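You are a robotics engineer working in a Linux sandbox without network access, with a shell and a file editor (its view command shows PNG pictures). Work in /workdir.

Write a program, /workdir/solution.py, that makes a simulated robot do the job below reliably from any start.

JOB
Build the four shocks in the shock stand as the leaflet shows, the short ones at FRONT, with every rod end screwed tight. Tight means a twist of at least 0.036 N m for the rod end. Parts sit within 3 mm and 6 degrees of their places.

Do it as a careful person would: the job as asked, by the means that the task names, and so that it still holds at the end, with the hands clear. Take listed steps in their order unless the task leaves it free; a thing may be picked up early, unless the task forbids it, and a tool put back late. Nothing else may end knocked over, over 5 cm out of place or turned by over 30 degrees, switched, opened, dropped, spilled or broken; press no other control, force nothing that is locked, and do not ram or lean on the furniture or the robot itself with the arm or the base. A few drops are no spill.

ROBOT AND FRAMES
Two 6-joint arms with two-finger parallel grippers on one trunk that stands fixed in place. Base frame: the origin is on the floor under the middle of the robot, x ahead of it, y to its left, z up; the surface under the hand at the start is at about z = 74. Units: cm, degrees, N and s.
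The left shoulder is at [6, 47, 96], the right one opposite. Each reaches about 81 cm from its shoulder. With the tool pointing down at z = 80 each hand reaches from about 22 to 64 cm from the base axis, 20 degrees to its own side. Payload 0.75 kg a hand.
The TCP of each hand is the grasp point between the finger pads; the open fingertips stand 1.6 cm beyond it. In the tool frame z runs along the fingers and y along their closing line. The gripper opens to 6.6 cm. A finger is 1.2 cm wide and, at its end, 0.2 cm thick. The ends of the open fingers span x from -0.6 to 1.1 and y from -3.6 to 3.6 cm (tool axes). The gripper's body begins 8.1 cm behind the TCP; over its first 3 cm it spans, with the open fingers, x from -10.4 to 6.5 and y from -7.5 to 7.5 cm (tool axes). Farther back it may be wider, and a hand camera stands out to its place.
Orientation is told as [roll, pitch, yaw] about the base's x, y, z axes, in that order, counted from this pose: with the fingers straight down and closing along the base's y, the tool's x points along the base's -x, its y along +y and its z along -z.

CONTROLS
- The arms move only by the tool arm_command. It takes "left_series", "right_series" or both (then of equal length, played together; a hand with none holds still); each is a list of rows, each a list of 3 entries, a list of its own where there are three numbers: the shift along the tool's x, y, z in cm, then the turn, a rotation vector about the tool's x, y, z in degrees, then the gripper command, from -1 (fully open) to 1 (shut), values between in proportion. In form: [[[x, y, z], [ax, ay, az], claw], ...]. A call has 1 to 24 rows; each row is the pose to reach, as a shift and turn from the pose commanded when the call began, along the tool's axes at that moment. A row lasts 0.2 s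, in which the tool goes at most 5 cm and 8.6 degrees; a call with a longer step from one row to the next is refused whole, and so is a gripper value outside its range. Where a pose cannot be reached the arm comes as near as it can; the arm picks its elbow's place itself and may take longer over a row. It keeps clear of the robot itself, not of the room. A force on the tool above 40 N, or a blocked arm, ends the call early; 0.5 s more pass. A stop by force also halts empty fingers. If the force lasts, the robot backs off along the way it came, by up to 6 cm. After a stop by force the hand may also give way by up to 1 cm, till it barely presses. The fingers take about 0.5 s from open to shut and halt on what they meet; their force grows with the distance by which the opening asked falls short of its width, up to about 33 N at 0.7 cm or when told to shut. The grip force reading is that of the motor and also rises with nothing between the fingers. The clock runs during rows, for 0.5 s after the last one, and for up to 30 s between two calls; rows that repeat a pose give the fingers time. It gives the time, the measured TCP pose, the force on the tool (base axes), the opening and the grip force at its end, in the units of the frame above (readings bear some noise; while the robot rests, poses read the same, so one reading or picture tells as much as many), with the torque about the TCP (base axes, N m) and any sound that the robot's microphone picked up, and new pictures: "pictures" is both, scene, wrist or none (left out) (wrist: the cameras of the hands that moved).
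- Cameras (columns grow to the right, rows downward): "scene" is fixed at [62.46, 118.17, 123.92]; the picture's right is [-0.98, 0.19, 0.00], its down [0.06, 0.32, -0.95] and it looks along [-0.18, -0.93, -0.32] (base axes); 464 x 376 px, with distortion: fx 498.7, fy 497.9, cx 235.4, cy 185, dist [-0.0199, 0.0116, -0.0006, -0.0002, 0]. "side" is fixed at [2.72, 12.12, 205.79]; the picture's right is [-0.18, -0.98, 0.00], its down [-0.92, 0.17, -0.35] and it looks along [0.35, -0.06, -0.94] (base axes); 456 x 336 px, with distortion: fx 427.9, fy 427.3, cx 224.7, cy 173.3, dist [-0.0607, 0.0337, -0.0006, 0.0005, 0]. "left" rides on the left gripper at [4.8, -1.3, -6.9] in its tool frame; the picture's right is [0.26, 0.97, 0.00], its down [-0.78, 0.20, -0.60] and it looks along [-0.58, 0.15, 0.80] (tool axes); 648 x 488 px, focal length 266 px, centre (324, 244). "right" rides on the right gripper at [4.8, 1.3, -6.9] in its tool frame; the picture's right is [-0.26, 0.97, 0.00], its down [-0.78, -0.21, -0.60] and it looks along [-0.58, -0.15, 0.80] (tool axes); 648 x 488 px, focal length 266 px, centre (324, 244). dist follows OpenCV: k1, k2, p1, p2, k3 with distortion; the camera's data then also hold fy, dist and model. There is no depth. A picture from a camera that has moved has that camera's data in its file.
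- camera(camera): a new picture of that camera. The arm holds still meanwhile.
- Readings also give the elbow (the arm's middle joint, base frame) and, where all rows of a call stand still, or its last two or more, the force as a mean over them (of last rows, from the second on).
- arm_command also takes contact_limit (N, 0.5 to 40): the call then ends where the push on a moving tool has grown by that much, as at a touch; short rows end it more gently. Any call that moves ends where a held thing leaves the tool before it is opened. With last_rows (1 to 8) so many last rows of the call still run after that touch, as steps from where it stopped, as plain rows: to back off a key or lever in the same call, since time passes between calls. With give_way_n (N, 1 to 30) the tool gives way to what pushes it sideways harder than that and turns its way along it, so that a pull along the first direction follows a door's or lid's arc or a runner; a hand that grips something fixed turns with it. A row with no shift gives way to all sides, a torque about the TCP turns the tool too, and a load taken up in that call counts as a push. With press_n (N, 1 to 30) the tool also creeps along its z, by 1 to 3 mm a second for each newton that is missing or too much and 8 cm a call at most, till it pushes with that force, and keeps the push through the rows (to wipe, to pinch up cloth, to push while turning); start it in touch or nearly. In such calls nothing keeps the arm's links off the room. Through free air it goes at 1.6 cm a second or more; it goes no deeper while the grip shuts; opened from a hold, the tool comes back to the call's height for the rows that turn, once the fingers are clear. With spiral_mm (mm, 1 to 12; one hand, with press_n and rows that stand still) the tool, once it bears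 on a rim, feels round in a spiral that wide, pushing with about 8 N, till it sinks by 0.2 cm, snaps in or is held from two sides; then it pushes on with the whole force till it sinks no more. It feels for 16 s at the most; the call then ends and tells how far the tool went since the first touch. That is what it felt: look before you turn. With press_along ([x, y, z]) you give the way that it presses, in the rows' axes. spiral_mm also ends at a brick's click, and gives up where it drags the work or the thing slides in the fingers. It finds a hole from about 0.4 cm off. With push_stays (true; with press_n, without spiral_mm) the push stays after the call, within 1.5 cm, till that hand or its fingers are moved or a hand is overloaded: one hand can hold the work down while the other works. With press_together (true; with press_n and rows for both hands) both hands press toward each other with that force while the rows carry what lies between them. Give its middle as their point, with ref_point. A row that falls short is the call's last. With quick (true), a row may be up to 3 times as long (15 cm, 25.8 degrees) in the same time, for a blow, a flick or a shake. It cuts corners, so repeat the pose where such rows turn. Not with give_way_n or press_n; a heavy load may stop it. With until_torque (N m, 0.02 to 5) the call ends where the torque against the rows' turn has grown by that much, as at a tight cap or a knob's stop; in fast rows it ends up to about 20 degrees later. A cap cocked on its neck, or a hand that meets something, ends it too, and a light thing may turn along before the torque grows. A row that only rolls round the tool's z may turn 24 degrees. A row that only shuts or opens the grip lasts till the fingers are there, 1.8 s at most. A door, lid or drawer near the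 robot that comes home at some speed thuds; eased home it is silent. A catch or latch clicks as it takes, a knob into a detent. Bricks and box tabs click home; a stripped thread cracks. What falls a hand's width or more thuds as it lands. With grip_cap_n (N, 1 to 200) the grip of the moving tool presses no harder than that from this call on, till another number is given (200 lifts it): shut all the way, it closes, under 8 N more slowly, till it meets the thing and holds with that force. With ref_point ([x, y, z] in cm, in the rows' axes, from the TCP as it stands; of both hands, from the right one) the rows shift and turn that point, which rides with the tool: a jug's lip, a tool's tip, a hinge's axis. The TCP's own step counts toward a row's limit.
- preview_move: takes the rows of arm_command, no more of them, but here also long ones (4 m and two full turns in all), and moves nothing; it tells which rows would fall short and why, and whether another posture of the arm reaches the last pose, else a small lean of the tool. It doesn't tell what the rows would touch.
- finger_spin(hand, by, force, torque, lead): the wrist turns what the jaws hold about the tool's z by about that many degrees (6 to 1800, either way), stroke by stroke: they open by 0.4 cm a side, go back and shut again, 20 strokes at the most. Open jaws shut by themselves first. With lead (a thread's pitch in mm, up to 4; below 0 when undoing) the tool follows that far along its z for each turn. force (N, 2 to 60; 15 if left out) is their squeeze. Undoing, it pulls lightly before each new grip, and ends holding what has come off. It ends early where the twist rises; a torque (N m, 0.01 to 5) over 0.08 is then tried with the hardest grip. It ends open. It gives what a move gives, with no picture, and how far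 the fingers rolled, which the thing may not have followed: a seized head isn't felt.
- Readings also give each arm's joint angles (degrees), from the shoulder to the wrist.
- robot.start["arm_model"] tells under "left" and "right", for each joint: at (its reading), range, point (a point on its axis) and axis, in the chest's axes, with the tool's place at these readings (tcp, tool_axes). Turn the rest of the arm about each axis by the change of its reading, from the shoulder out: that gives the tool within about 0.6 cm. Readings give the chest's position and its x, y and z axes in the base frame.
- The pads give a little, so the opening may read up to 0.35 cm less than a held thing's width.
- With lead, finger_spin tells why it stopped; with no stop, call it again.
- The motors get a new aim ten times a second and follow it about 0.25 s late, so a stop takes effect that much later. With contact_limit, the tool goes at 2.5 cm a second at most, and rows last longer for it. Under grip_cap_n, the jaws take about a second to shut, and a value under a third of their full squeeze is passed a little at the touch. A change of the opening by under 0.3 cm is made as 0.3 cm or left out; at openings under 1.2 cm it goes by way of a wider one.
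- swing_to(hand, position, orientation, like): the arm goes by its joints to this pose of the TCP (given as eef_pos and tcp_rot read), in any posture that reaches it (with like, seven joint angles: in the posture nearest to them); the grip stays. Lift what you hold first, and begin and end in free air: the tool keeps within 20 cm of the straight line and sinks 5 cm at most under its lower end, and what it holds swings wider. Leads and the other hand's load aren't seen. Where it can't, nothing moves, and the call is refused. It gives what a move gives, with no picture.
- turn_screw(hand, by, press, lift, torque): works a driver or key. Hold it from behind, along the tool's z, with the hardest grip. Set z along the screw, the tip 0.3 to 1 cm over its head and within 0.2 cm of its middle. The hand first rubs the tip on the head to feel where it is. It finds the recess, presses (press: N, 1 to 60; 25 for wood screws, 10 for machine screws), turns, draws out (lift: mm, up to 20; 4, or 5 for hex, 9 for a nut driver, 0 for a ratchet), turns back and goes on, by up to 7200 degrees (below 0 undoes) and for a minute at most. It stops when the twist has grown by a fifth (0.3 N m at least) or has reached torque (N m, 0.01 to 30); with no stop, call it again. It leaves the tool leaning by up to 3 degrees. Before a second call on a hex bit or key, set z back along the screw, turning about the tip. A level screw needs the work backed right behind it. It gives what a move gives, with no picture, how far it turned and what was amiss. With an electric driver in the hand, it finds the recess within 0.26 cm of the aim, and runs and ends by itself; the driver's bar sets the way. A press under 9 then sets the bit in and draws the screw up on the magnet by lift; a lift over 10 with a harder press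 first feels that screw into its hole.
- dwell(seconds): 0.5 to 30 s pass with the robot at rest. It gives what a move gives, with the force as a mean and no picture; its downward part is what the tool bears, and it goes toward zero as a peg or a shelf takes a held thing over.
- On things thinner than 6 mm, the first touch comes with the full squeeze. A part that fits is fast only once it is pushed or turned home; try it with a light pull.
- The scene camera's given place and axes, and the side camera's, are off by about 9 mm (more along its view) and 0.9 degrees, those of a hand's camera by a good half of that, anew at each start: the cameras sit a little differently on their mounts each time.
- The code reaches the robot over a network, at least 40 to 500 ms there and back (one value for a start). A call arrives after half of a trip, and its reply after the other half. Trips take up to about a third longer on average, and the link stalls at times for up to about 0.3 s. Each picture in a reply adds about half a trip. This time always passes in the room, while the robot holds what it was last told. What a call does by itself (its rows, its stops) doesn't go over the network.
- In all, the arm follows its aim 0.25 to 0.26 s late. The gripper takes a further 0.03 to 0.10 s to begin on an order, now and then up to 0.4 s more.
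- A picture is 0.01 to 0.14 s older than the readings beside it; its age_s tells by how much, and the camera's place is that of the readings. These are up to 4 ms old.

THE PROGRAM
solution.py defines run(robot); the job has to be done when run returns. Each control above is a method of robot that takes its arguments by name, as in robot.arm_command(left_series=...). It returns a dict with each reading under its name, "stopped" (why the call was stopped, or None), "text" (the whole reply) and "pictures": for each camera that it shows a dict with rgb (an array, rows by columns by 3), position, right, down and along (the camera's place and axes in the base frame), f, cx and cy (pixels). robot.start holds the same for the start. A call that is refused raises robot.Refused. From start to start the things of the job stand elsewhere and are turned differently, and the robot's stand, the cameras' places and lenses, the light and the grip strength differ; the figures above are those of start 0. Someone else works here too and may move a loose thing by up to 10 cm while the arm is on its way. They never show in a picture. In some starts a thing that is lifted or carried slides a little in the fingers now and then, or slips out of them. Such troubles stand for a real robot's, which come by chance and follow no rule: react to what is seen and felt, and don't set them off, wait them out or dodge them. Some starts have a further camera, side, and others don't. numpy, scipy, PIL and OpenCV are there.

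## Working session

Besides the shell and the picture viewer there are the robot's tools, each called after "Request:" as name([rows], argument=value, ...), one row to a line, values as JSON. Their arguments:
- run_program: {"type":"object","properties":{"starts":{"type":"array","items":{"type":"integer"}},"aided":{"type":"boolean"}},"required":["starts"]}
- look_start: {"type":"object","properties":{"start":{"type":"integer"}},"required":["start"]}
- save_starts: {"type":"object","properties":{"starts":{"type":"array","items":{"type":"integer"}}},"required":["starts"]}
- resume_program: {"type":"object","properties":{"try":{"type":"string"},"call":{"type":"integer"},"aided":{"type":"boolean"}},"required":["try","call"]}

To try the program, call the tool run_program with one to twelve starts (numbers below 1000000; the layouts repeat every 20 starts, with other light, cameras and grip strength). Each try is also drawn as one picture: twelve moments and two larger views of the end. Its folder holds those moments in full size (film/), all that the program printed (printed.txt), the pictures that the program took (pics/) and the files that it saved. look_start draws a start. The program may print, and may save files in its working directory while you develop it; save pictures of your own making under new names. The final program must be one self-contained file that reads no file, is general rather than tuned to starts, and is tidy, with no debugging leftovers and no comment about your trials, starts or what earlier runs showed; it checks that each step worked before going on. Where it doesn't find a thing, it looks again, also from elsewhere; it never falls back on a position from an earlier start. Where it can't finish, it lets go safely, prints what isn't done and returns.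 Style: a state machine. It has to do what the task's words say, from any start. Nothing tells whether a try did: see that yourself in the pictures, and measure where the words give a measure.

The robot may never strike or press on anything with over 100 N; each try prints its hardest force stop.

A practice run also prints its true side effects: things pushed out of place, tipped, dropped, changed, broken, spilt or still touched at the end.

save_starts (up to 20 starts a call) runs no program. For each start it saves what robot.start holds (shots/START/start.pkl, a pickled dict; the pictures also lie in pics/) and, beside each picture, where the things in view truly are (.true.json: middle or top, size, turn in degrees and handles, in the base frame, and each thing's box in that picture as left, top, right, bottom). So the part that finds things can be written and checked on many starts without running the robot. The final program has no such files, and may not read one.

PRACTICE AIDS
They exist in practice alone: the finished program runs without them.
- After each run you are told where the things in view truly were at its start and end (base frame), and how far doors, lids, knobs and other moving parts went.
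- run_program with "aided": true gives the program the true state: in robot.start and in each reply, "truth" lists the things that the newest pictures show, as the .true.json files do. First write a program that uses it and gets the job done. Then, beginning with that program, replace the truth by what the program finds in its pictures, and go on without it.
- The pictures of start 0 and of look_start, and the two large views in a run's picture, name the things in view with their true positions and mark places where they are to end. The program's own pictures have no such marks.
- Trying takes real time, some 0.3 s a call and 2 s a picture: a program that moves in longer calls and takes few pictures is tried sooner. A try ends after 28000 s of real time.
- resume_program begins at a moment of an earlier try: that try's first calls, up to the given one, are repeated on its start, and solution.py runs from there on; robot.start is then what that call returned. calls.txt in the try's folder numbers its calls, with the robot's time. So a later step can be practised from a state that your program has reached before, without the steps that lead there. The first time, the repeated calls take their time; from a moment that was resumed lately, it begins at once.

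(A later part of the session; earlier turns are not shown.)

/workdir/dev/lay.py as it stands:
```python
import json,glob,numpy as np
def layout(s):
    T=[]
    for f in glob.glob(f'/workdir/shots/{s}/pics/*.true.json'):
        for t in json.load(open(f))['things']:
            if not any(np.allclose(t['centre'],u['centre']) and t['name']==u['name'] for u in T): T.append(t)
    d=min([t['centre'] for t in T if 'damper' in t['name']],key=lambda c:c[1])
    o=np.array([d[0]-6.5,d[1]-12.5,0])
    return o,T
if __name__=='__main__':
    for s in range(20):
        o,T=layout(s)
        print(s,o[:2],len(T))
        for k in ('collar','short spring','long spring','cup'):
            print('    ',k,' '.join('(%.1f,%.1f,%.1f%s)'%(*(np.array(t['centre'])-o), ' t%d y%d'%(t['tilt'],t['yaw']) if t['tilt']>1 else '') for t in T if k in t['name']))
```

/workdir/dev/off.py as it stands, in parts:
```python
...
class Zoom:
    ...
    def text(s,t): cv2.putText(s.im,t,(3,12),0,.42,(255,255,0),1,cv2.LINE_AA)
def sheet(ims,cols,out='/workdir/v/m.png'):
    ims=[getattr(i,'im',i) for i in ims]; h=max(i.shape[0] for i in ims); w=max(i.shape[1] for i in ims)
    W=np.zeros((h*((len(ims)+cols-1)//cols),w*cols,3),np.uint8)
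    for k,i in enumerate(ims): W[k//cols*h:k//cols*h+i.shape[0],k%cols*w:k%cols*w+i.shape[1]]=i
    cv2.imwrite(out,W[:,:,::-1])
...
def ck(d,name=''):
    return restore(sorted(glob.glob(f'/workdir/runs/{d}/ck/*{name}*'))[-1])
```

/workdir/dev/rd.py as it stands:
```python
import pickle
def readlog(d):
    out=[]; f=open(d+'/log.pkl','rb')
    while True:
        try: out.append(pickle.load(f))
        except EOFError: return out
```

```bash
cd /workdir && cat src/30_view.py && cat dev/log.py dev/off.py dev/x6.py
```

```text
# ---------------------------------------------------------------------------------------------------------------------
# Pictures, and the camera's pose from the edges of the board and the stand
# ---------------------------------------------------------------------------------------------------------------------

WOOD = np.array([170.0, 144.0, 106.0], np.float32)
# Colour weights whose sum drops from the inside to the outside of an edge: board, plate, block, socket ring.
EDGE_COLOURS = np.array([[1, 0, -1], [-1, 0, 1], [-1, 1, 0], [0, 0.7, 0.5]], np.float32)
EDGE_SCATTER = np.array([0.8, 0.8, 0.7, 1.0])
# Each body of the stand hides the edges of a lower kind than its rank.
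STAND_RANK = np.array([1, 2, 4, 3, 3, 3, 3])


def bench_edges(eye, cover):
    """Points on the bench's outlines that are seen from the eye, with tangent, outward direction and kind."""
    found = []
    for kind, (ends, step) in enumerate(((BOARD, 1.0), (PLATE, 0.4), (BLOCK, 0.4))):
        for a in range(3):
            b, c = (a + 1) % 3, (a + 2) % 3
            for i, j in ((0, 0), (0, 1), (1, 0), (1, 1)):
                on_outline = ((eye[b] > ends[i, b]) == bool(i)) != ((eye[c] > ends[j, c]) == bool(j))
                striped = ends is PLATE and (a, i, j) == (1, 0, 0)
                if on_outline and not striped:
                    n = max(1, int((ends[1, a] - ends[0, a]) / step))
                    e = np.zeros((n, 10))
                    e[:, a] = ends[0, a] + (np.arange(n) + 0.5) / n * (ends[1, a] - ends[0, a])
                    e[:, [b, c, 3 + a, 6 + b, 6 + c, 9]] = ends[i, b], ends[j, c], 1, 2 * i - 1, 2 * j - 1, kind
                    found.append(e)
    out = lathe([(0.0, 1.0)])
    for y in SOCKET_Y:
        for radius, way in ((RING_IN, -1), (RING_OUT, 1)):
            found.append(np.c_[out * radius + [0, y, RING_Z], np.cross(UP, out), out * way, np.full(len(out), 3)])
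    e = np.vstack(found)
    P, kind = e[:, :3], e[:, 9].astype(int)
    seen = ~((STAND.hide(P, eye, 0.12) & (kind < STAND_RANK[:, None])).any(0) | cover.hide(P, eye, 0.2).any(0))
    return P[seen], e[seen, 3:6], e[seen, 6:9], kind[seen]


class View:
    """One picture of a hand's camera, with the camera's pose in the bench frame."""

    def __init__(self, hand, picture, others=Solids()):
        calibration = hand.calibration
        self.hand, self.others = hand, others
        self.rgb, self.gain = picture["rgb"], hand.gain
        self.size = np.array(self.rgb.shape[1::-1])
        self.f, self.centre = picture["f"], np.array([picture["cx"], picture["cy"]]) - 0.5
        read = given_camera(picture) @ calibration.mount.inverse()
        self.q = hand.linkage.refined(hand.q, read, np.array([50.0] * 3 + [100.0] * 3))
        self.camera = calibration.camera(self.q)
        grow = 0.1 + min(0.3, 2 * np.sqrt(calibration.cov[:3, :3].trace() / 3))
        self.fingers = self.mask_of(hand.gripper.fingers(hand.opening), grow, calibration.lens())
        self.located = False

    def project(self, points, camera=None):
        X = (camera or self.camera).into(points)
        return X[..., :2] / np.maximum(X[..., 2:], 0.3) * self.f + self.centre

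    def depth(self, points):
        return self.camera.into(points)[..., 2]

    def at_height(self, pixels, z):
        d = (np.asarray(pixels, float) - self.centre) / self.f
        d = np.concatenate([d, np.ones(d.shape[:-1] + (1,))], -1) @ self.camera.R.T
        return self.camera.p + d * ((z - self.camera.p[2]) / np.minimum(d[..., 2:], -1e-3))

    def shows(self, points, camera=None):
        """Which points lie in the picture and beside the fingers."""
        pixels = self.project(points, camera)
        ok = ((pixels > 4) & (pixels < self.size - 5)).all(1) & ((camera or self.camera).into(points)[:, 2] > 2)
        cell = np.rint(pixels[ok]).astype(int)
        ok[ok] = ~self.fingers[cell[:, 1], cell[:, 0]]
        return ok

    def mask_of(self, solids, grow, camera=None):
        mask, margin = np.zeros(self.rgb.shape[:2], np.uint8), np.vstack([np.eye(3), -np.eye(3)]) * grow
        for corners in solids.corners:
            if ((camera or self.camera).into(corners)[:, 2] > 1).any():
                pixels = self.project((corners[:, None] + margin).reshape(-1, 3), camera)
                cv2.fillConvexPoly(mask, cv2.convexHull(np.clip(pixels * 8, -1e5, 1e5).astype(np.int32)), 1, shift=3)
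        return mask > 0

    def sample(self, pixels):
        grid = np.asarray(pixels, np.float32)
        return self.gain * cv2.remap(self.rgb, grid[..., 0], grid[..., 1], cv2.INTER_LINEAR,
                                     borderMode=cv2.BORDER_REPLICATE)

    def profiles(self, pixels, normals, reach, aside):
        """Colours in half-pixel steps along each normal, on parallel lines that lie aside by the given pixels."""
        line = pixels[:, None] + np.arange(-reach - 3, reach + 3.01, 0.5)[:, None] * normals[:, None]
        return np.array([self.sample(line + d * normals[:, None, ::-1] * [-1, 1]) for d in aside])

    def pull(self, points, normals, camera):
        """How far each point's image moves along its normal for a shift of the point in the bench frame."""
        X = camera.into(points)
        return np.c_[normals, -(normals * X[:, :2]).sum(1) / X[:, 2]] * self.f / X[:, 2:] @ camera.R.T

    def _match_bench(self, camera, edges, reach):
        P, along, out, kind = edges
        uv = self.project(P, camera)
        normal = (self.project(P + 0.01 * along, camera) - uv)[:, ::-1] * [-1, 1]
        length = norm(normal, axis=1)
        normal *= (np.sign((normal * (self.project(P + 0.01 * out, camera) - uv)).sum(1)) / (length + 1e-12))[:, None]
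        ok = (length > 0.015) & self.shows(P, camera) & ((kind < 3) | (reach <= 4))
        P, uv, normal, kind = P[ok], uv[ok], normal[ok], kind[ok]
        if len(P) < 12:
            return None
        profile = self.profiles(uv, normal, reach, (-1, 0, 1)).mean(0)
        level = (profile * EDGE_COLOURS[kind][:, None]).sum(2)
        offset, ok = strongest_edges(profile, (level[:, :-4] - level[:, 4:]) / 7.0, reach)
        return (P[ok], (uv + offset[:, None] * normal)[ok], normal[ok], kind[ok], len(P)) if ok.sum() >= 12 else None

    def _track(self, camera, edges, reaches, expected, stiffness):
        for reach in reaches:
            match = self._match_bench(camera, edges, reach)
            if match is None:
                return None
            P, uv, normal, kind, sought = match
            for width in reach / np.array([2.0, 3.0, 4.0, 4.0]):
                r = ((self.project(P, camera) - uv) * normal).sum(1)
                pull = self.pull(P, normal, camera)
                J = np.c_[-pull, np.radians(np.cross(pull, P - camera.p))]
                w = 1 / (1 + (r / width) ** 2) ** 2 / np.maximum(EDGE_SCATTER[kind], width) ** 2
                H, g = (J.T * w) @ J, (J.T * w) @ r
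                step = -np.linalg.solve(H + stiffness, g + stiffness @ camera.minus(expected))
                camera, g = camera.nudged(step), g + H @ step
        good = int((np.abs(r) < 0.7).sum())
        return good, good / sought, camera, H, g

    def locate(self, cover):
        """Fix the camera's pose on the bench and teach the calibration. Returns whether the bench was made out."""
        calibration, expected = self.hand.calibration, self.camera
        doubt = calibration.camera_doubt(self.q)
        blur = self.f * (np.sqrt(doubt[:3, :3].trace()) / 25 + np.radians(np.sqrt(doubt[3:, 3:].trace())))
        reaches = [r for r in (20, 12, 6) if r < 4 * blur] + [3, 2]
        starts, scale = [expected], np.array([0.04] * 3 + [0.017] * 3)
        if blur > 4:
            size, way = np.linalg.eigh(doubt * np.outer(scale, scale))
            starts += [expected.nudged(s * way[:, k] * np.sqrt(size[k]) / scale) for k in (3, 4, 5) for s in (-1.2, 1.2)]
        edges = bench_edges(expected.p, cover + self.others)
        tracks = [self._track(start, edges, reaches, expected, np.linalg.inv(doubt)) for start in starts]
        good, share, camera, H, g = max((t for t in tracks if t), key=lambda t: t[0], default=[0] * 5)
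        self.quality = good, share
        if good >= (100 if blur > 4 else 25) and share >= (0.5 if blur > 4 else 0.35):
            self.camera, self.located = camera, True
            calibration.learn(self.q, camera.nudged(-np.linalg.solve(H + np.diag([4.0] * 3 + [1.0] * 3), g)), H)
            self._balance()
        return self.located

    def _balance(self):
        """Scale the colours so that the board has its usual ones."""
        P = np.array([[x, y, BOARD[1, 2]] for x in np.arange(-15, 9.5) for y in np.arange(-31, 31.5)])
        P = P[self.shows(P) & ~(STAND + self.others).hide(P, self.camera.p, 1.0).any(0)]
        if len(P) > 60:
            colours = self.sample(self.project(P)[None])[0] / self.gain
            level = colours.sum(1, keepdims=True) + 1
            gain = WOOD / np.median(colours / level, 0) / np.percentile(level, 60)
            self.gain = self.hand.gain = gain.astype(np.float32)

    def rough_stand(self):
        """Middle and yaw of the teal block in this view's present frame, or None unless all of it shows."""
        r, g, b = np.moveaxis(cv2.GaussianBlur(self.rgb.astype(np.float32), (0, 0), 1.0), 2, 0)
        wood = (r > 1.2 * b) & (r > 1.05 * g) & (r < 1.5 * g) & (r > 60)
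        teal = cv2.morphologyEx(((g > 1.45 * r + 4) & (b > 1.3 * r)).astype(np.uint8), cv2.MORPH_CLOSE, np.ones((3, 3)))
        count, labels, stats, _ = cv2.connectedComponentsWithStats(teal)
        for k in 1 + np.argsort(-stats[1:count, cv2.CC_STAT_AREA])[:6]:
            blob = (labels == k).astype(np.uint8)
            around = cv2.dilate(blob, np.ones((41, 41))) > blob
            pixels = np.argwhere(blob)[:, ::-1]
            if len(pixels) < 300 or wood[around].mean() < 0.25:
                continue
            middle, sides, angle = cv2.minAreaRect(self.at_height(pixels, BLOCK[1, 2])[:, :2].astype(np.float32))
            if 16.5 < max(sides) < 24 and 3 < min(sides) < 7.5:
                return np.array(middle), wrap(angle + (90 if sides[0] > sides[1] else 0), 180)
        return None


def strongest_edges(profile, strength, reach):
    """In each colour profile, the offset of the strongest edge near its middle, and whether there is one.

    The strength is that of the change over two pixels; 1 is the least that counts."""
    s, n = np.arange(-reach - 2, reach + 2.01, 0.5), np.arange(len(profile))
    best = np.where(np.abs(s) <= reach, strength * (1 - 0.5 * (s / (reach + 1)) ** 2), -1e9).argmax(1)
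    near = profile[n[:, None], best[:, None] + np.arange(-2, 7)]
    jump = near[:, :1] - near[:, -1:]
    share = ((near - near[:, -1:]) * jump).sum(2) / ((jump ** 2).sum(2) + 1e-6)
    offset = s[best] - 1.75 + 0.5 * share[:, 1:-1].sum(1)
    return offset, (strength[n, best] > 1) & (np.abs(s[best]) < reach) & (np.abs(offset - s[best]) < 1)
# ---- development harness ----
import pickle, traceback, time, sys, os, io
np.set_printoptions(precision=2, suppress=True, linewidth=220)
FILES = {}
class Proxy:
    def __init__(s, robot):
        s._r = robot; s.start = robot.start; s.Refused = robot.Refused; s.n = 0; s.truth = robot.start.get('truth'); s.keep = []
        s.f = open('log.pkl', 'wb'); s.txt = open('log.txt', 'w'); s.t = robot.start.get('t', 0); s._put('start', {}, robot.start)
    def _put(s, name, kw, rep):
        if isinstance(rep, dict):
            s.t = rep.get('t', s.t); s.truth = rep.get('truth') or s.truth
            for c, p in (rep.get('pictures') or {}).items():
                if c in ('left', 'right'):
                    os.makedirs('p', exist_ok=True); f = 'p/%04d_%s.png' % (s.n, c); cv2.imwrite(f, p['rgb'][:, :, ::-1], [cv2.IMWRITE_PNG_COMPRESSION, 1])
                    FILES[id(p['rgb'])] = f; s.keep.append(p['rgb'])
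            rep = dict(rep); rep['pictures'] = {c: {k: v for k, v in p.items() if k != 'rgb'} for c, p in (rep.get('pictures') or {}).items()}
        pickle.dump((s.n, name, kw, rep), s.f); s.f.flush()
    def __getattr__(s, name):
        f = getattr(s._r, name)
        def call(**kw):
            s.n += 1
            try: rep = f(**kw)
            except s.Refused as e:
                s._put(name, kw, str(e)); say('REFUSED', name, e); raise
            s._put(name, kw, rep)
            if rep.get('stopped'): say('stopped:', rep['stopped'])
            return rep
        return call
BOT = None
def say(*a):
    if BOT: print('[%d %.0f]' % (BOT.n, BOT.t), *a, file=BOT.txt, flush=True)
    else: print(*a)
class _P(pickle.Pickler):
    def persistent_id(s, o):
        if o is BOT: return 'robot'
        if isinstance(o, np.ndarray):
            if id(o) in FILES: return 'file:' + FILES[id(o)]
            if o.dtype == bool and o.shape == (488, 648): return ('mask', cv2.imencode('.png', o.astype(np.uint8))[1].tobytes())
        if type(o).__name__ == 'Kind': return 'kind:' + o.name
    def reducer_override(s, o):
        if isinstance(o, type) and globals().get(o.__name__) is o and o.__module__ == Proxy.__module__: return (eval, ('CLASS:' + o.__name__,))
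        return NotImplemented
class _U(pickle.Unpickler):
    def persistent_load(s, i):
        if i == 'robot': return BOT
        if i[0] == 'mask': return cv2.imdecode(np.frombuffer(i[1], np.uint8), 0) > 0
        if i.startswith('kind:'): return [k for k in KINDS if k.name == i[5:]][0]
        f = os.path.join(s.folder, i[5:]); im = cv2.imread(f)[:, :, ::-1].copy(); FILES[id(im)] = f; KEEP.append(im); return im
    def find_class(s, m, n):
        if n == 'eval': return lambda t: globals()[t[6:]]
        return super().find_class(m, n)
KEEP = []
def checkpoint(obj, name):
    os.makedirs('ck', exist_ok=True)
    with open('ck/%04d_%s.pkl' % (BOT.n, name), 'wb') as f: _P(f).dump((BOT.n, obj))
def restore(path):
    u = _U(open(path, 'rb')); u.folder = os.path.dirname(os.path.dirname(os.path.abspath(path))); n, obj = u.load()
    if BOT: BOT.n = n
    return obj
def run(robot):
    global BOT
    BOT = Proxy(robot); t0 = time.time()
    try: experiment(BOT)
    except Exception:
        say(traceback.format_exc()); print(traceback.format_exc()[-600:])
    say('end; real %.0f s, cpu %.0f s' % (time.time() - t0, time.process_time()))
import sys,glob,pickle,time,os; sys.path.insert(0,'/workdir/dev')
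from rd import readlog
exec(''.join(open(f).read() for f in sorted(glob.glob('/workdir/src/[0-9]*.py'))))
np.set_printoptions(precision=2,suppress=True,linewidth=200)
class Rb: pass
def start_of(s):
    rb=Rb(); rb.start=pickle.load(open(f'/workdir/shots/{s%20}/start.pkl','rb')); return rb
def loadviews(d):
    out=[]; f=open(d+'/views.pkl','rb')
    while True:
        try: out.append(pickle.load(f))
        except EOFError: return out
def img(d,n,side): return cv2.imread('%s/p/%04d_%s.png'%(d,n,side))[:,:,::-1].copy()
def proj(cam,P):
    X=cam.into(P); return X[...,:2]/np.maximum(X[...,2:],.3)*265.9+[323.5,243.5]
class Zoom:
    def __init__(s,im,box,k,gamma=.6):
        s.b,s.k=np.array(box),k
        z=cv2.resize(im[box[1]:box[3],box[0]:box[2]].astype(np.uint8),None,fx=k,fy=k,interpolation=cv2.INTER_CUBIC); s.im=np.ascontiguousarray((255*(z/255.)**gamma).astype(np.uint8))
    def xy(s,uv): return np.rint(np.clip(((np.asarray(uv)+.5-s.b[:2])*s.k-.5)*8,-1e6,1e6)).astype(np.int32)
    def dots(s,uv,c=(0,255,0),r=1):
        for p in s.xy(uv).reshape(-1,2): cv2.circle(s.im,tuple(map(int,p)),int(r*8),c,-1,cv2.LINE_AA,3)
    def hull(s,uv,c=(0,255,0)): cv2.polylines(s.im,[cv2.convexHull(s.xy(uv))],True,c,1,cv2.LINE_AA,3)
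    def line(s,uv,c=(0,255,0),closed=False): cv2.polylines(s.im,[s.xy(uv)],closed,c,1,cv2.LINE_AA,3)
    def text(s,t): cv2.putText(s.im,t,(3,12),0,.42,(255,255,0),1,cv2.LINE_AA)
def sheet(ims,cols,out='/workdir/v/m.png'):
    ims=[getattr(i,'im',i) for i in ims]; h=max(i.shape[0] for i in ims); w=max(i.shape[1] for i in ims)
    W=np.zeros((h*((len(ims)+cols-1)//cols),w*cols,3),np.uint8)
    for k,i in enumerate(ims): W[k//cols*h:k//cols*h+i.shape[0],k%cols*w:k%cols*w+i.shape[1]]=i
    cv2.imwrite(out,W[:,:,::-1])
exec(open('/workdir/dev/log.py').read())
from lay import layout
def ck(d,name=''):
    return restore(sorted(glob.glob(f'/workdir/runs/{d}/ck/*{name}*'))[-1])
def look_pose(h, target, R, dist, pixel=(324, 110)):
    lens = h.calibration.lens(); d = unit(lens.R @ np.array([(pixel[0] - 324) / 266, (pixel[1] - 244) / 266, 1]))
    return Pose(np.asarray(target) - R @ (lens.p + d * dist), R)
def experiment(robot):
    L, R = Hand(robot, 'left'), Hand(robot, 'right'); views = []
    cover = Solids([prism(75, 84, 1.3) + np.r_[p[:2], 0] for p in RACK_HOLES])
    def go(h, q): h.regain_aim(); h.follow_joints(h.joint_path(h.q, q)); say('go', h.side, h.q - q, h.bias, h.drag)
    def view(h, pic=None):
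        v = View(h, pic or robot.camera(camera=h.side)['pictures'][h.side]); e = v.camera
        v.locate(cover); say('view', h.side, v.located, v.quality, v.camera.minus(e)); views.append(v); return v
    go(L, PARKED)
    pic = robot.start['pictures']['right']
    for T in ([45, -10, 76], [45, 10, 76], [45, -30, 76], None):
        o = View(R, pic).rough_stand(); say('rough', o)
        if o:
            R.calibration.guess_bench(*o)
            if view(R, pic).located: break
            R.calibration.guess_bench(np.zeros(2), 0)
        go(R, R.joints(look_pose(R, T, tool_axes(R.azimuth(T) - 20, 15), 36))); pic = robot.camera(camera='right')['pictures']['right']
    for h in (R, L):
        if h is L:
            b = R.calibration._base(R.calibration.x).inverse(); L.calibration.guess_bench(b.p[:2], bearing(b.R[:, 0]))
        w = 1 if h is L else -1
        for x, y, lean, head, roll, dist in [(-2, 0, 10, 0, 0, 32), (-4, 8, 0, 0, 50, 30), (-2, 0, 35, -25, 0, 32), (-6, 4, 15, 0, -60, 29), (-2, 0, 30, 30, 20, 30), (-4, 12, 10, 0, 110, 28), (0, 22, 10, 0, 0, 32), (-2, 32, 5, 0, -30, 30)]:
            T = np.array([x, y * w, 76.]); a = h.azimuth(T)
            for more in range(0, 50, 4):
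                Rm = tool_axes(a + head * w, lean + more) @ rot_z(roll * w); P = look_pose(h, T, Rm, dist)
                if P.p[2] < 95: P = look_pose(h, T, Rm, dist + (95 - P.p[2]) * 1.3)
                if h.slack(P) > 0: break
            else: say('skip'); continue
            go(h, h.joints(P)); view(h)
        say(h.side, 'x', h.calibration.x, '\n sd', np.sqrt(np.diag(h.calibration.cov)))
        if h is R: go(h, PARKED)
    checkpoint((L, R, views), 'survey')
    # fine positioning statistics
    rng = np.random.default_rng(1); h = L
    T = np.array([0, 7.2, 92.])
    for lean in range(0, 60, 5):
        P = Pose(T, tool_axes(h.azimuth(T), lean))
        if h.slack(P) > 2: break
    go(h, h.joints(P)); pt = np.array([0, 0, 1.5])
    for k in range(3):
        G = P.shifted(rng.normal(size=3) * [2, 2, .5]); 
        if h.slack(G) < 0: G = P
        h.straight(G); out = [G.out_of(pt) - h.pose().out_of(pt)]
        for i in range(3): h.creep(G, pt); out.append(G.out_of(pt) - h.pose().out_of(pt))
        G = G.shifted([0, 0, -1.0]); h.creep(G, pt, rows=3); out.append(G.out_of(pt) - h.pose().out_of(pt))
        say('fine', lean, *out, G.minus(h.pose())[3:])
```

```bash
cd /workdir && cat dev/lay.py && ls runs && ls runs/010_start35 runs/010_start35/p runs/010_start35/ck && ls shots | head -30 && ls shots/0 shots/0/pics && cat shots/0/pics/*left.true.json | head -60
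```

```text
import json,glob,numpy as np
def layout(s):
    T=[]
    for f in glob.glob(f'/workdir/shots/{s}/pics/*.true.json'):
        for t in json.load(open(f))['things']:
            if not any(np.allclose(t['centre'],u['centre']) and t['name']==u['name'] for u in T): T.append(t)
    d=min([t['centre'] for t in T if 'damper' in t['name']],key=lambda c:c[1])
    o=np.array([d[0]-6.5,d[1]-12.5,0])
    return o,T
if __name__=='__main__':
    for s in range(20):
        o,T=layout(s)
        print(s,o[:2],len(T))
        for k in ('collar','short spring','long spring','cup'):
            print('    ',k,' '.join('(%.1f,%.1f,%.1f%s)'%(*(np.array(t['centre'])-o), ' t%d y%d'%(t['tilt'],t['yaw']) if t['tilt']>1 else '') for t in T if k in t['name']))
002_start0
003_start0
003_start4
004_start0
004_start10
004_start12
004_start5
005_start0
005_start10
005_start3
006_start3
007_start3
008_start3
009_start3
010_start21
010_start22
010_start23
010_start24
010_start26
010_start29
010_start30
010_start34
010_start35
010_start37
010_start38
010_start39
runs/010_start35:
calls.txt
ck
film
film.png
log.pkl
log.txt
p
pics
printed.txt
solution.py

runs/010_start35/ck:
0040_survey.pkl

runs/010_start35/p:
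0000_left.png
0000_right.png
0005_right.png
0007_right.png
0009_right.png
0011_right.png
0013_right.png
0015_right.png
0018_right.png
0020_right.png
0022_right.png
0025_left.png
0027_left.png
0029_left.png
0031_left.png
0033_left.png
0036_left.png
0038_left.png
0040_left.png
0
1
10
11
12
13
14
15
16
17
18
19
2
3
4
5
6
7
8
9
shots/0:
pics
start.pkl

shots/0/pics:
000_left.json
000_left.png
000_left.true.json
000_right.json
000_right.png
000_right.true.json
000_scene.json
000_scene.png
000_scene.true.json
000_side.json
000_side.png
000_side.true.json
{"time_s": 0.0, "things": [{"name": "short damper", "centre": [51.5, 16.2, 80.4], "size": [2.4, 2.4, 10.3], "yaw": -90.0, "tilt": 0, "foot_top_z": [75.2, 85.6], "box": [167, 142, 208, 163]}, {"name": "spring collar", "centre": [35.0, 35.7, 74.4], "size": [2.9, 2.9, 0.8], "yaw": -95.0, "tilt": 0, "foot_top_z": [74.0, 74.8], "box": [409, 0, 444, 38]}, {"name": "short spring", "centre": [57.3, -14.5, 77.0], "size": [2.6, 2.6, 6.0], "yaw": 55.0, "tilt": 0, "foot_top_z": [74.0, 80.0]}, {"name": "spring cup", "centre": [33.5, 6.9, 75.3], "size": [2.7, 2.7, 0.9], "yaw": -90.0, "tilt": 0, "foot_top_z": [74.9, 75.8]}, {"name": "short damper", "centre": [51.5, 27.2, 80.4], "size": [2.4, 2.4, 10.3], "yaw": -65.0, "tilt": 0, "foot_top_z": [75.2, 85.6], "box": [286, 166, 309, 217]}, {"name": "spring collar", "centre": [33.5, 20.4, 75.3], "size": [2.9, 2.9, 0.8], "yaw": -90.0, "tilt": 0, "foot_top_z": [74.9, 75.7]}, {"name": "short spring", "centre": [37.5, -22.5, 77.9], "size": [2.6, 2.6, 6.0], "yaw": 45.0, "tilt": 0, "foot_top_z": [74.9, 80.9]}, {"name": "spring cup", "centre": [30.0, 1.3, 75.3], "size": [2.7, 2.7, 0.9], "yaw": 36.0, "tilt": 0, "foot_top_z": [74.9, 75.8]}, {"name": "long damper", "centre": [51.5, 10.7, 81.2], "size": [2.4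, 2.4, 11.9], "yaw": -110.0, "tilt": 0, "foot_top_z": [75.2, 87.2], "box": [81, 129, 153, 168]}, {"name": "spring collar", "centre": [33.5, 14.6, 75.3], "size": [2.9, 2.9, 0.8], "yaw": -90.0, "tilt": 0, "foot_top_z": [74.9, 75.7]}, {"name": "long spring", "centre": [38.8, -27.4, 78.7], "size": [2.6, 2.6, 7.6], "yaw": 71.0, "tilt": 0, "foot_top_z": [74.9, 82.5]}, {"name": "spring cup", "centre": [39.6, -16.2, 75.3], "size": [2.7, 2.7, 0.9], "yaw": 1.0, "tilt": 0, "foot_top_z": [74.9, 75.8]}, {"name": "long damper", "centre": [51.5, 21.7, 81.2], "size": [2.4, 2.4, 11.9], "yaw": -80.0, "tilt": 0, "foot_top_z": [75.2, 87.2], "box": [220, 155, 260, 213]}, {"name": "spring collar", "centre": [42.5, 39.4, 74.4], "size": [2.9, 2.9, 0.8], "yaw": -126.0, "tilt": 0, "foot_top_z": [74.0, 74.8], "box": [411, 101, 441, 131]}, {"name": "long spring", "centre": [46.7, -30.3, 78.7], "size": [2.6, 2.6, 7.6], "yaw": -114.0, "tilt": 0, "foot_top_z": [74.9, 82.5]}, {"name": "spring cup", "centre": [42.7, -20.5, 75.3], "size": [2.7, 2.7, 0.9], "yaw": -87.0, "tilt": 0, "foot_top_z": [74.9, 75.8]}]}
```

View /workdir/start0/pics/000_right.png

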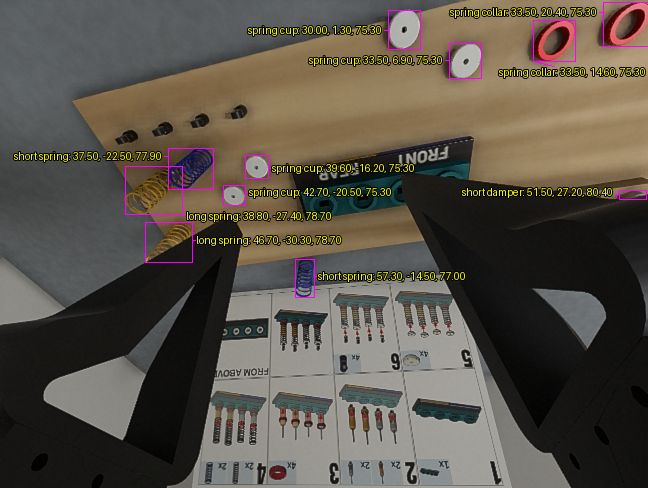

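```bash
cd /workdir && python3 dev/lay.py | head -100; for d in runs/00[4-9]*; do echo $d $(ls $d/p 2>/dev/null | wc -l) $(ls $d/pics 2>/dev/null | wc -l); done
```

```text
0 [45.  -1.8] 16
     collar (-10.0,37.5,74.4) (-11.5,22.2,75.3) (-11.5,16.4,75.3) (-2.5,41.2,74.4)
     short spring (12.3,-12.7,77.0) (-7.5,-20.7,77.9)
     long spring (-6.2,-25.6,78.7) (1.7,-28.5,78.7)
     cup (-11.5,8.7,75.3) (-15.0,3.1,75.3) (-5.4,-14.4,75.3) (-2.3,-18.7,75.3)
1 [45.  -1.8] 16
     collar (-11.5,28.0,75.3) (-15.1,22.2,75.3) (-11.5,16.4,75.3) (-15.1,33.0,74.9 t23 y176)
     short spring (9.2,-20.6,77.9) (-15.8,-15.5,77.9)
     long spring (-17.8,-37.4,77.8) (-7.7,-25.1,78.7)
     cup (-13.4,-10.1,75.3) (-12.0,-1.7,75.3) (-6.6,-16.1,75.3) (-14.9,4.0,75.3)
2 [ 50.  -21.8] 16
     collar (-11.5,28.0,75.3) (-16.3,21.6,75.2 t35 y180) (-11.5,16.4,75.3) (-4.0,28.0,75.3)
     short spring (13.4,3.9,77.0) (-15.7,-12.3,77.9)
     long spring (1.4,-31.4,78.7) (7.8,-31.4,78.7)
     cup (-16.7,-1.5,74.9 t40 y78) (-10.2,-6.2,75.3) (-12.2,10.1,75.3) (-6.9,-18.0,75.3)
3 [ 45.  -16.8] 16
     collar (-15.4,28.9,75.3) (-18.9,38.0,74.4) (-11.5,16.4,75.3) (-5.4,41.1,74.4)
     short spring (13.9,-4.5,75.2 t90 y-93) (-1.5,-16.5,77.9)
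     long spring (15.1,-34.7,75.2 t90 y67) (4.2,-37.2,75.3 t90 y6)
     cup (-12.2,7.0,75.3) (-5.8,-21.5,75.3) (-15.7,-7.6,75.3) (-15.5,-0.2,75.3)
4 [45.  -6.8] 16
     collar (-11.5,28.0,75.3) (-15.1,21.7,75.3) (-11.5,16.4,75.3) (-4.0,28.0,75.3)
     short spring (13.0,-5.8,75.3 t90 y-46) (-15.8,-15.3,77.9)
     long spring (-5.2,-37.3,77.8) (7.4,-31.8,78.7)
     cup (-3.5,-19.1,75.3) (-11.5,2.9,75.3) (-15.9,-6.8,75.3) (-11.5,-8.7,75.3)
5 [45.  -6.8] 16
     collar (-11.5,28.0,75.3) (-11.5,22.2,75.3) (-11.5,16.4,75.3) (-4.0,28.0,75.3)
     short spring (9.7,-20.0,77.9) (-9.5,-9.1,77.9)
     long spring (-2.5,-35.0,77.8) (6.5,-39.0,77.8)
     cup (-14.2,8.3,75.3) (-15.3,-20.8,75.3) (-7.5,-14.2,75.3) (-6.1,-19.1,75.3)
6 [ 50.  -16.8] 16
     collar (-11.5,28.0,75.3) (-16.3,24.4,75.2 t38 y-6) (-15.1,15.6,75.3) (-17.7,37.9,74.4)
     short spring (14.5,-2.1,77.0) (-7.4,-15.4,77.9)
     long spring (11.6,-36.5,75.2 t90 y14) (4.3,-38.0,75.3 t90 y5)
     cup (-15.4,7.8,75.3) (-1.4,-23.6,75.3) (-14.4,-6.8,75.3) (-14.7,-23.1,75.3)
7 [45.  -6.8] 16
     collar (-11.5,28.0,75.3) (-11.5,22.2,75.3) (-11.5,16.4,75.3) (-0.3,39.5,74.4)
     short spring (12.4,5.2,77.0) (-15.7,-23.4,77.9)
     long spring (-2.9,-25.3,78.7) (2.0,-37.6,77.8)
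     cup (-11.5,8.7,75.3) (-15.2,-10.6,75.3) (-15.4,-4.3,75.3) (-1.2,-18.1,75.3)
8 [ 50.  -21.8] 16
     collar (-11.5,28.0,75.3) (-11.5,22.2,75.3) (-11.5,16.4,75.3) (-5.6,39.3,74.4)
     short spring (7.7,-7.4,77.9) (-9.3,-13.5,77.9)
     long spring (4.3,-33.5,77.8) (-1.7,-38.9,77.8)
     cup (-15.2,8.2,75.3) (-11.5,2.9,75.3) (-15.4,-9.6,75.3) (-6.5,-22.0,75.3)
9 [45.  -6.8] 16
     collar (-11.5,28.0,75.3) (-11.5,22.2,75.3) (-11.5,16.4,75.3) (-15.6,33.0,74.9 t22 y-1)
     short spring (7.4,-11.6,77.9) (-7.9,-21.7,77.9)
     long spring (1.3,-37.5,77.8) (13.9,-26.6,77.8)
     cup (-7.8,-8.3,75.3) (-0.4,-21.2,75.3) (-15.8,-2.4,75.3) (-15.6,-8.7,75.3)
10 [50.  -1.8] 16
     collar (-11.5,28.0,75.3) (-4.9,39.4,74.4) (-11.5,16.4,75.3) (-20.1,31.8,74.4)
     short spring (12.1,-3.0,77.0) (-3.4,-21.5,77.9)
     long spring (-1.1,-35.9,75.2 t90 y4) (5.1,-39.4,77.8)
     cup (-4.1,-16.1,75.3) (-12.4,5.7,75.3) (-11.5,-2.9,75.3) (-11.5,-8.7,75.3)
11 [45.  -6.8] 16
     collar (-2.1,41.8,74.4) (-11.5,22.2,75.3) (-11.5,16.4,75.3) (-4.0,28.0,75.3)
     short spring (13.0,-15.9,77.0) (-15.2,-9.9,77.9)
     long spring (-3.2,-33.5,77.8) (13.7,-25.9,77.8)
     cup (-12.7,7.5,75.3) (-14.8,1.7,75.3) (-11.5,-2.9,75.3) (-10.0,-7.4,75.3)
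12 [ 50.  -11.8] 16
     collar (-2.5,41.6,74.4) (-11.5,22.2,75.3) (-11.5,16.4,75.3) (-10.8,37.6,74.4)
     short spring (5.4,-18.3,77.9) (-14.9,-16.8,77.9)
     long spring (-2.4,-41.7,77.8) (0.1,-27.3,78.7)
     cup (-11.8,11.1,75.3) (-15.9,-4.3,75.3) (-3.5,-13.8,75.3) (-0.8,-20.9,75.3)
13 [45.  -6.8] 16
     collar (-11.5,28.0,75.3) (-11.5,22.2,75.3) (-11.5,16.4,75.3) (-4.0,28.0,75.3)
     short spring (8.2,-12.4,77.9) (-4.0,-23.4,77.9)
     long spring (14.0,-27.2,77.8) (6.2,-36.6,77.8)
     cup (-15.8,15.8,75.3) (-4.8,-15.3,75.3) (-15.8,-20.2,75.3) (-15.8,-9.7,75.3)
14 [45.  -6.8] 16
     collar (-11.5,28.0,75.3) (-11.5,22.2,75.3) (-11.9,4.0,75.3) (-4.0,28.0,75.3)
     short spring (13.5,-5.9,77.0) (-2.2,-20.0,77.9)
     long spring (5.4,-26.5,78.7) (-7.4,-37.3,75.2 t90 y1)
     cup (-6.3,-13.9,75.3) (-13.5,10.6,75.3) (-14.7,-4.0,75.3) (-11.8,-10.5,75.3)
15 [50.  -1.8] 16
     collar (-11.5,28.0,75.3) (-20.6,31.3,74.4) (-15.6,17.9,75.3) (-4.7,38.3,74.4)
     short spring (13.2,-9.7,75.3 t90 y97) (-2.5,-22.7,77.9)
     long spring (-3.8,-39.2,77.8) (-12.6,-31.4,78.7)
     cup (-15.4,11.7,75.3) (-13.0,2.7,75.3) (-14.9,-6.0,75.3) (-6.4,-16.9,75.3)
16 [45.  -6.8] 16
     collar (-15.5,33.9,74.4) (-15.5,22.6,75.3) (-11.5,16.4,75.3) (-4.0,28.0,75.3)
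     short spring (12.4,-2.1,77.0) (-4.5,-21.3,77.9)
     long spring (8.0,-38.3,77.8) (1.3,-38.9,77.8)
     cup (-15.5,10.4,75.3) (-11.5,2.9,75.3) (-14.0,-5.4,75.3) (-6.0,-14.9,75.3)
17 [45.  -6.8] 16
     collar (-11.5,28.0,75.3) (-11.5,22.2,75.3) (-11.5,16.4,75.3) (-4.0,28.0,75.3)
     short spring (8.3,-20.6,77.9) (-7.3,-10.1,77.9)
     long spring (7.3,-38.2,77.8) (1.9,-35.6,77.8)
     cup (-14.0,4.8,75.3) (-16.4,-2.6,75.1 t56 y-5) (-15.2,-24.0,75.3) (-11.5,-2.7,75.3)
18 [45.  -6.8] 16
     collar (-15.7,28.8,75.3) (-11.5,22.2,75.3) (-12.8,11.7,75.3) (-4.0,28.0,75.3)
     short spring (7.3,-1.1,77.9) (-14.7,3.9,77.9)
     long spring (10.0,-37.5,77.8) (3.0,-37.3,77.8)
     cup (-5.6,-15.1,75.3) (-15.9,-1.3,75.3) (-15.5,-23.3,75.3) (-6.9,-23.5,75.3)
19 [ 50.  -11.8] 16
     collar (-11.5,28.0,75.3) (-11.5,22.2,75.3) (-15.8,15.4,75.3) (-2.8,41.5,74.4)
     short spring (9.7,6.2,77.9) (-6.0,-13.6,77.9)
     long spring (-12.0,-37.1,77.8) (14.2,-27.9,75.2 t90 y88)
     cup (-12.6,7.4,75.3) (-11.5,2.9,75.3) (-13.5,-2.0,75.3) (-15.2,-6.8,75.3)
runs/004_start0 0 128
runs/004_start10 0 108
runs/004_start12 0 134
runs/004_start5 0 52
runs/005_start0 0 52
runs/005_start10 0 52
runs/005_start3 0 46
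runs/006_start3 14 28
runs/007_start3 38 76
runs/008_start3 13 26
runs/009_start3 7 14
```

```bash
cd /workdir && cat > /tmp/a.py <<'E'
exec(open('/workdir/dev/off.py').read())
ims=[]
for d,k in (('010_start23',1),('010_start23',7),('010_start22',4),('010_start26',8)):
    L,R,views=ck(d)
    v=views[k]
    im=np.clip(v.rgb*v.gain,0,255)
    ims.append(Zoom(im,(0,0,648,300),1.5,.8))
sheet(ims,2)
E
python3 /tmp/a.py
```

```text
(no output)
```

View /workdir/v/m.png

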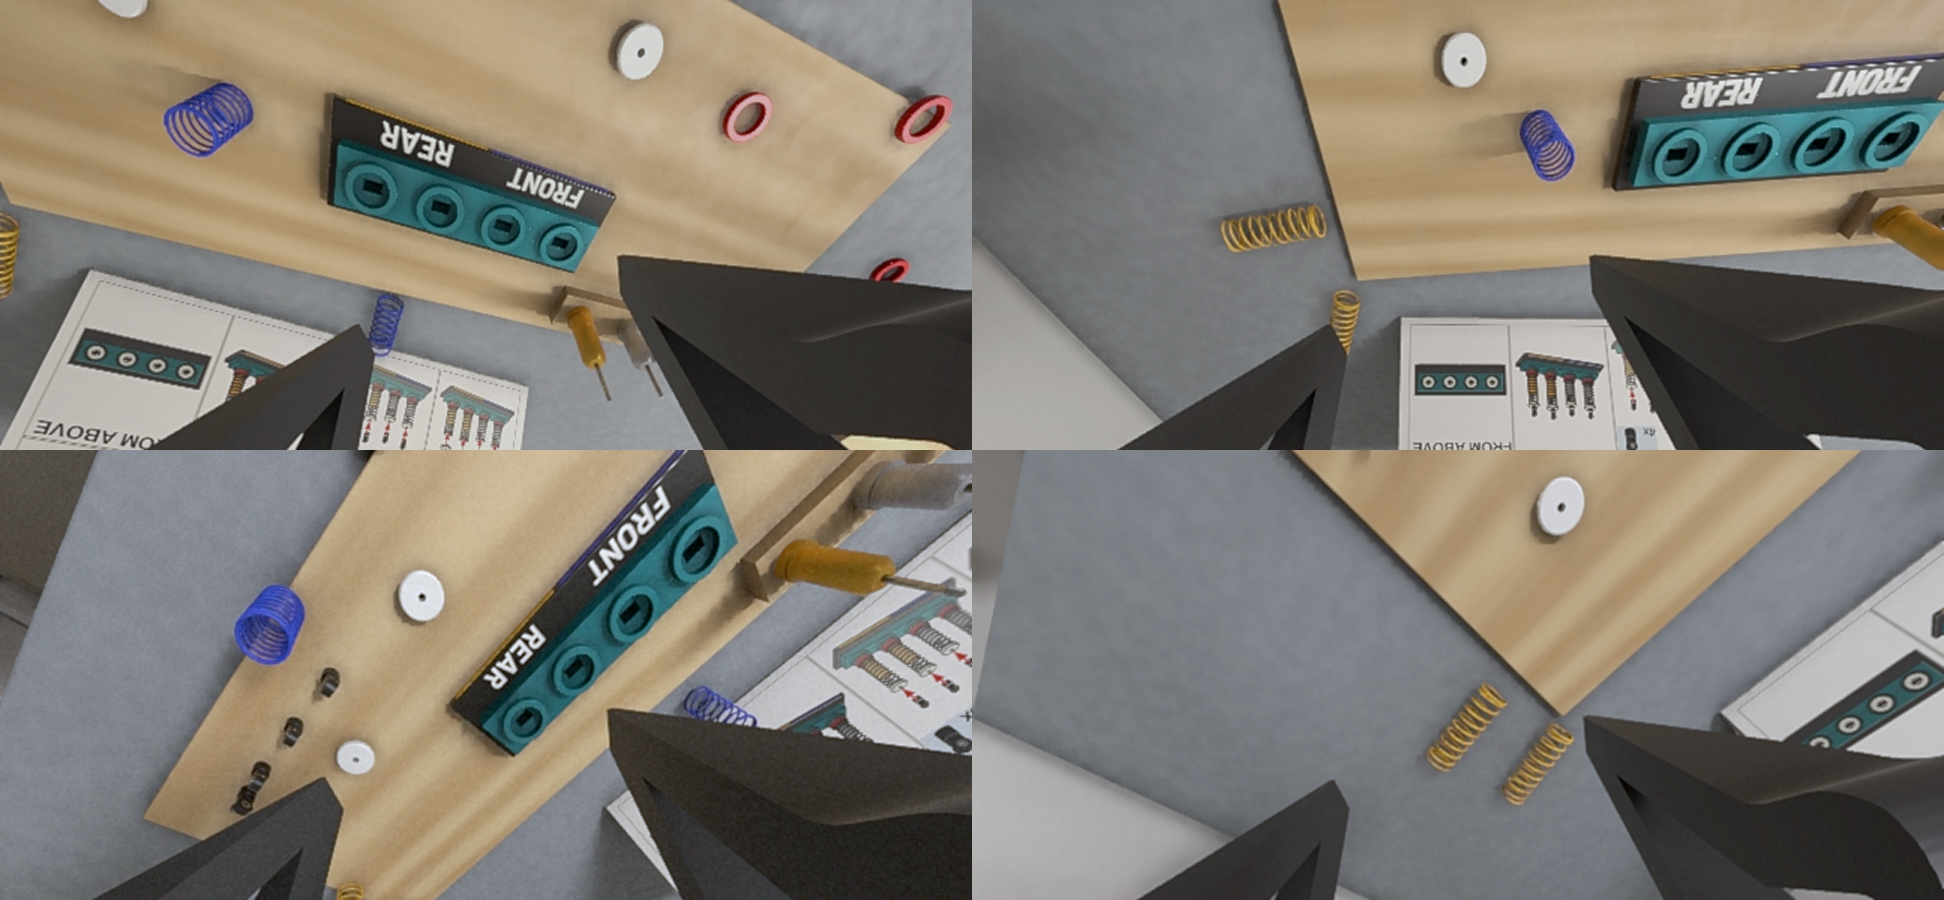

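```bash
cd /workdir && cat > /tmp/a.py <<'E'
exec(open('/workdir/dev/off.py').read())
fs=sorted(glob.glob('runs/007_start3/p/*'))
ims=[]
for f in fs[2::2][:18]:
    im=cv2.imread(f)[:,:,::-1]
    z=Zoom(im,(124,0,524,330),.8,.7); z.text(f[-14:]); ims.append(z)
sheet(ims,6)
E
python3 /tmp/a.py
```

```text
(no output)
```

View /workdir/v/m.png

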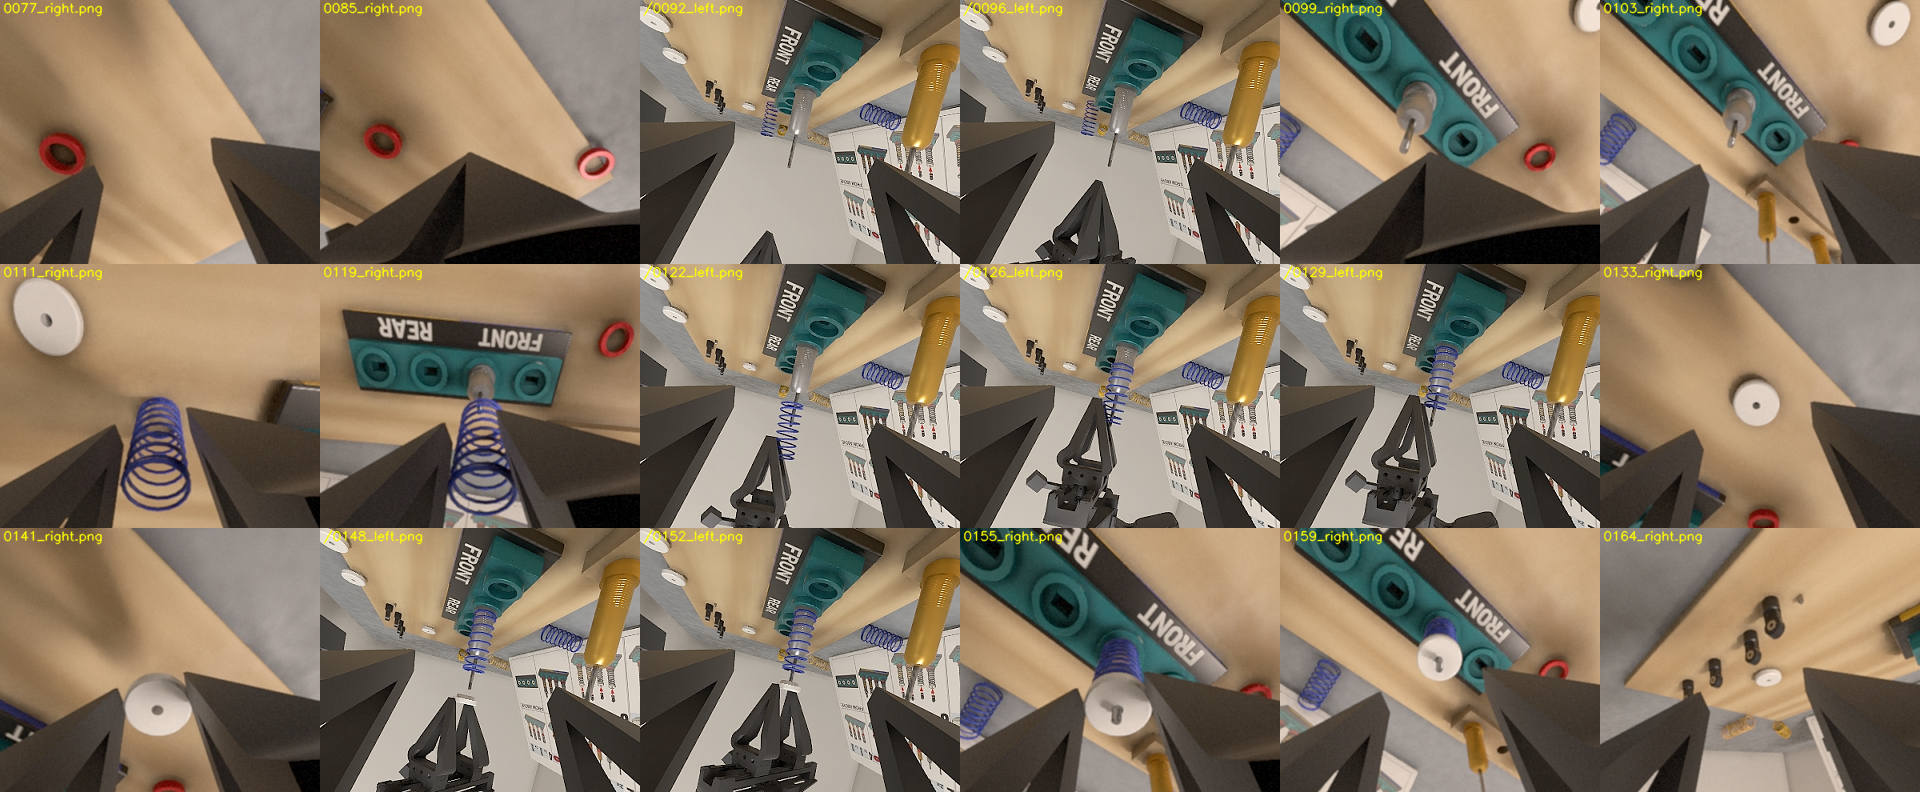

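```bash
cd /workdir && ls runs/008_start3/p runs/006_start3/p runs/009_start3/p | tr '\n' ' '; cat > /tmp/a.py <<'E'
exec(open('/workdir/dev/off.py').read())
fs=sorted(glob.glob('runs/008_start3/p/*'))[2:]+sorted(glob.glob('runs/006_start3/p/*'))[-7:]
ims=[]
for f in fs[:18]:
    im=cv2.imread(f)[:,:,::-1]
    z=Zoom(im,(184,40,464,290),1.14,.6); z.text(f[-26:]); ims.append(z)
sheet(ims,6)
E
python3 /tmp/a.py
```

```text
runs/006_start3/p: 0035_left.png 0037_right.png 0043_right.png 0045_right.png 0046_left.png 0048_right.png 0051_left.png 0060_left.png 0062_left.png 0064_left.png 0066_left.png 0068_left.png 0069_right.png 0071_right.png  runs/008_start3/p: 0173_right.png 0179_right.png 0181_right.png 0189_right.png 0190_left.png 0192_left.png 0194_left.png 0196_left.png 0197_right.png 0199_left.png 0201_left.png 0203_left.png 0205_left.png  runs/009_start3/p: 0000_left.png 0200_left.png 0216_left.png 0232_left.png 0248_left.png 0260_left.png 0286_left.png 
```

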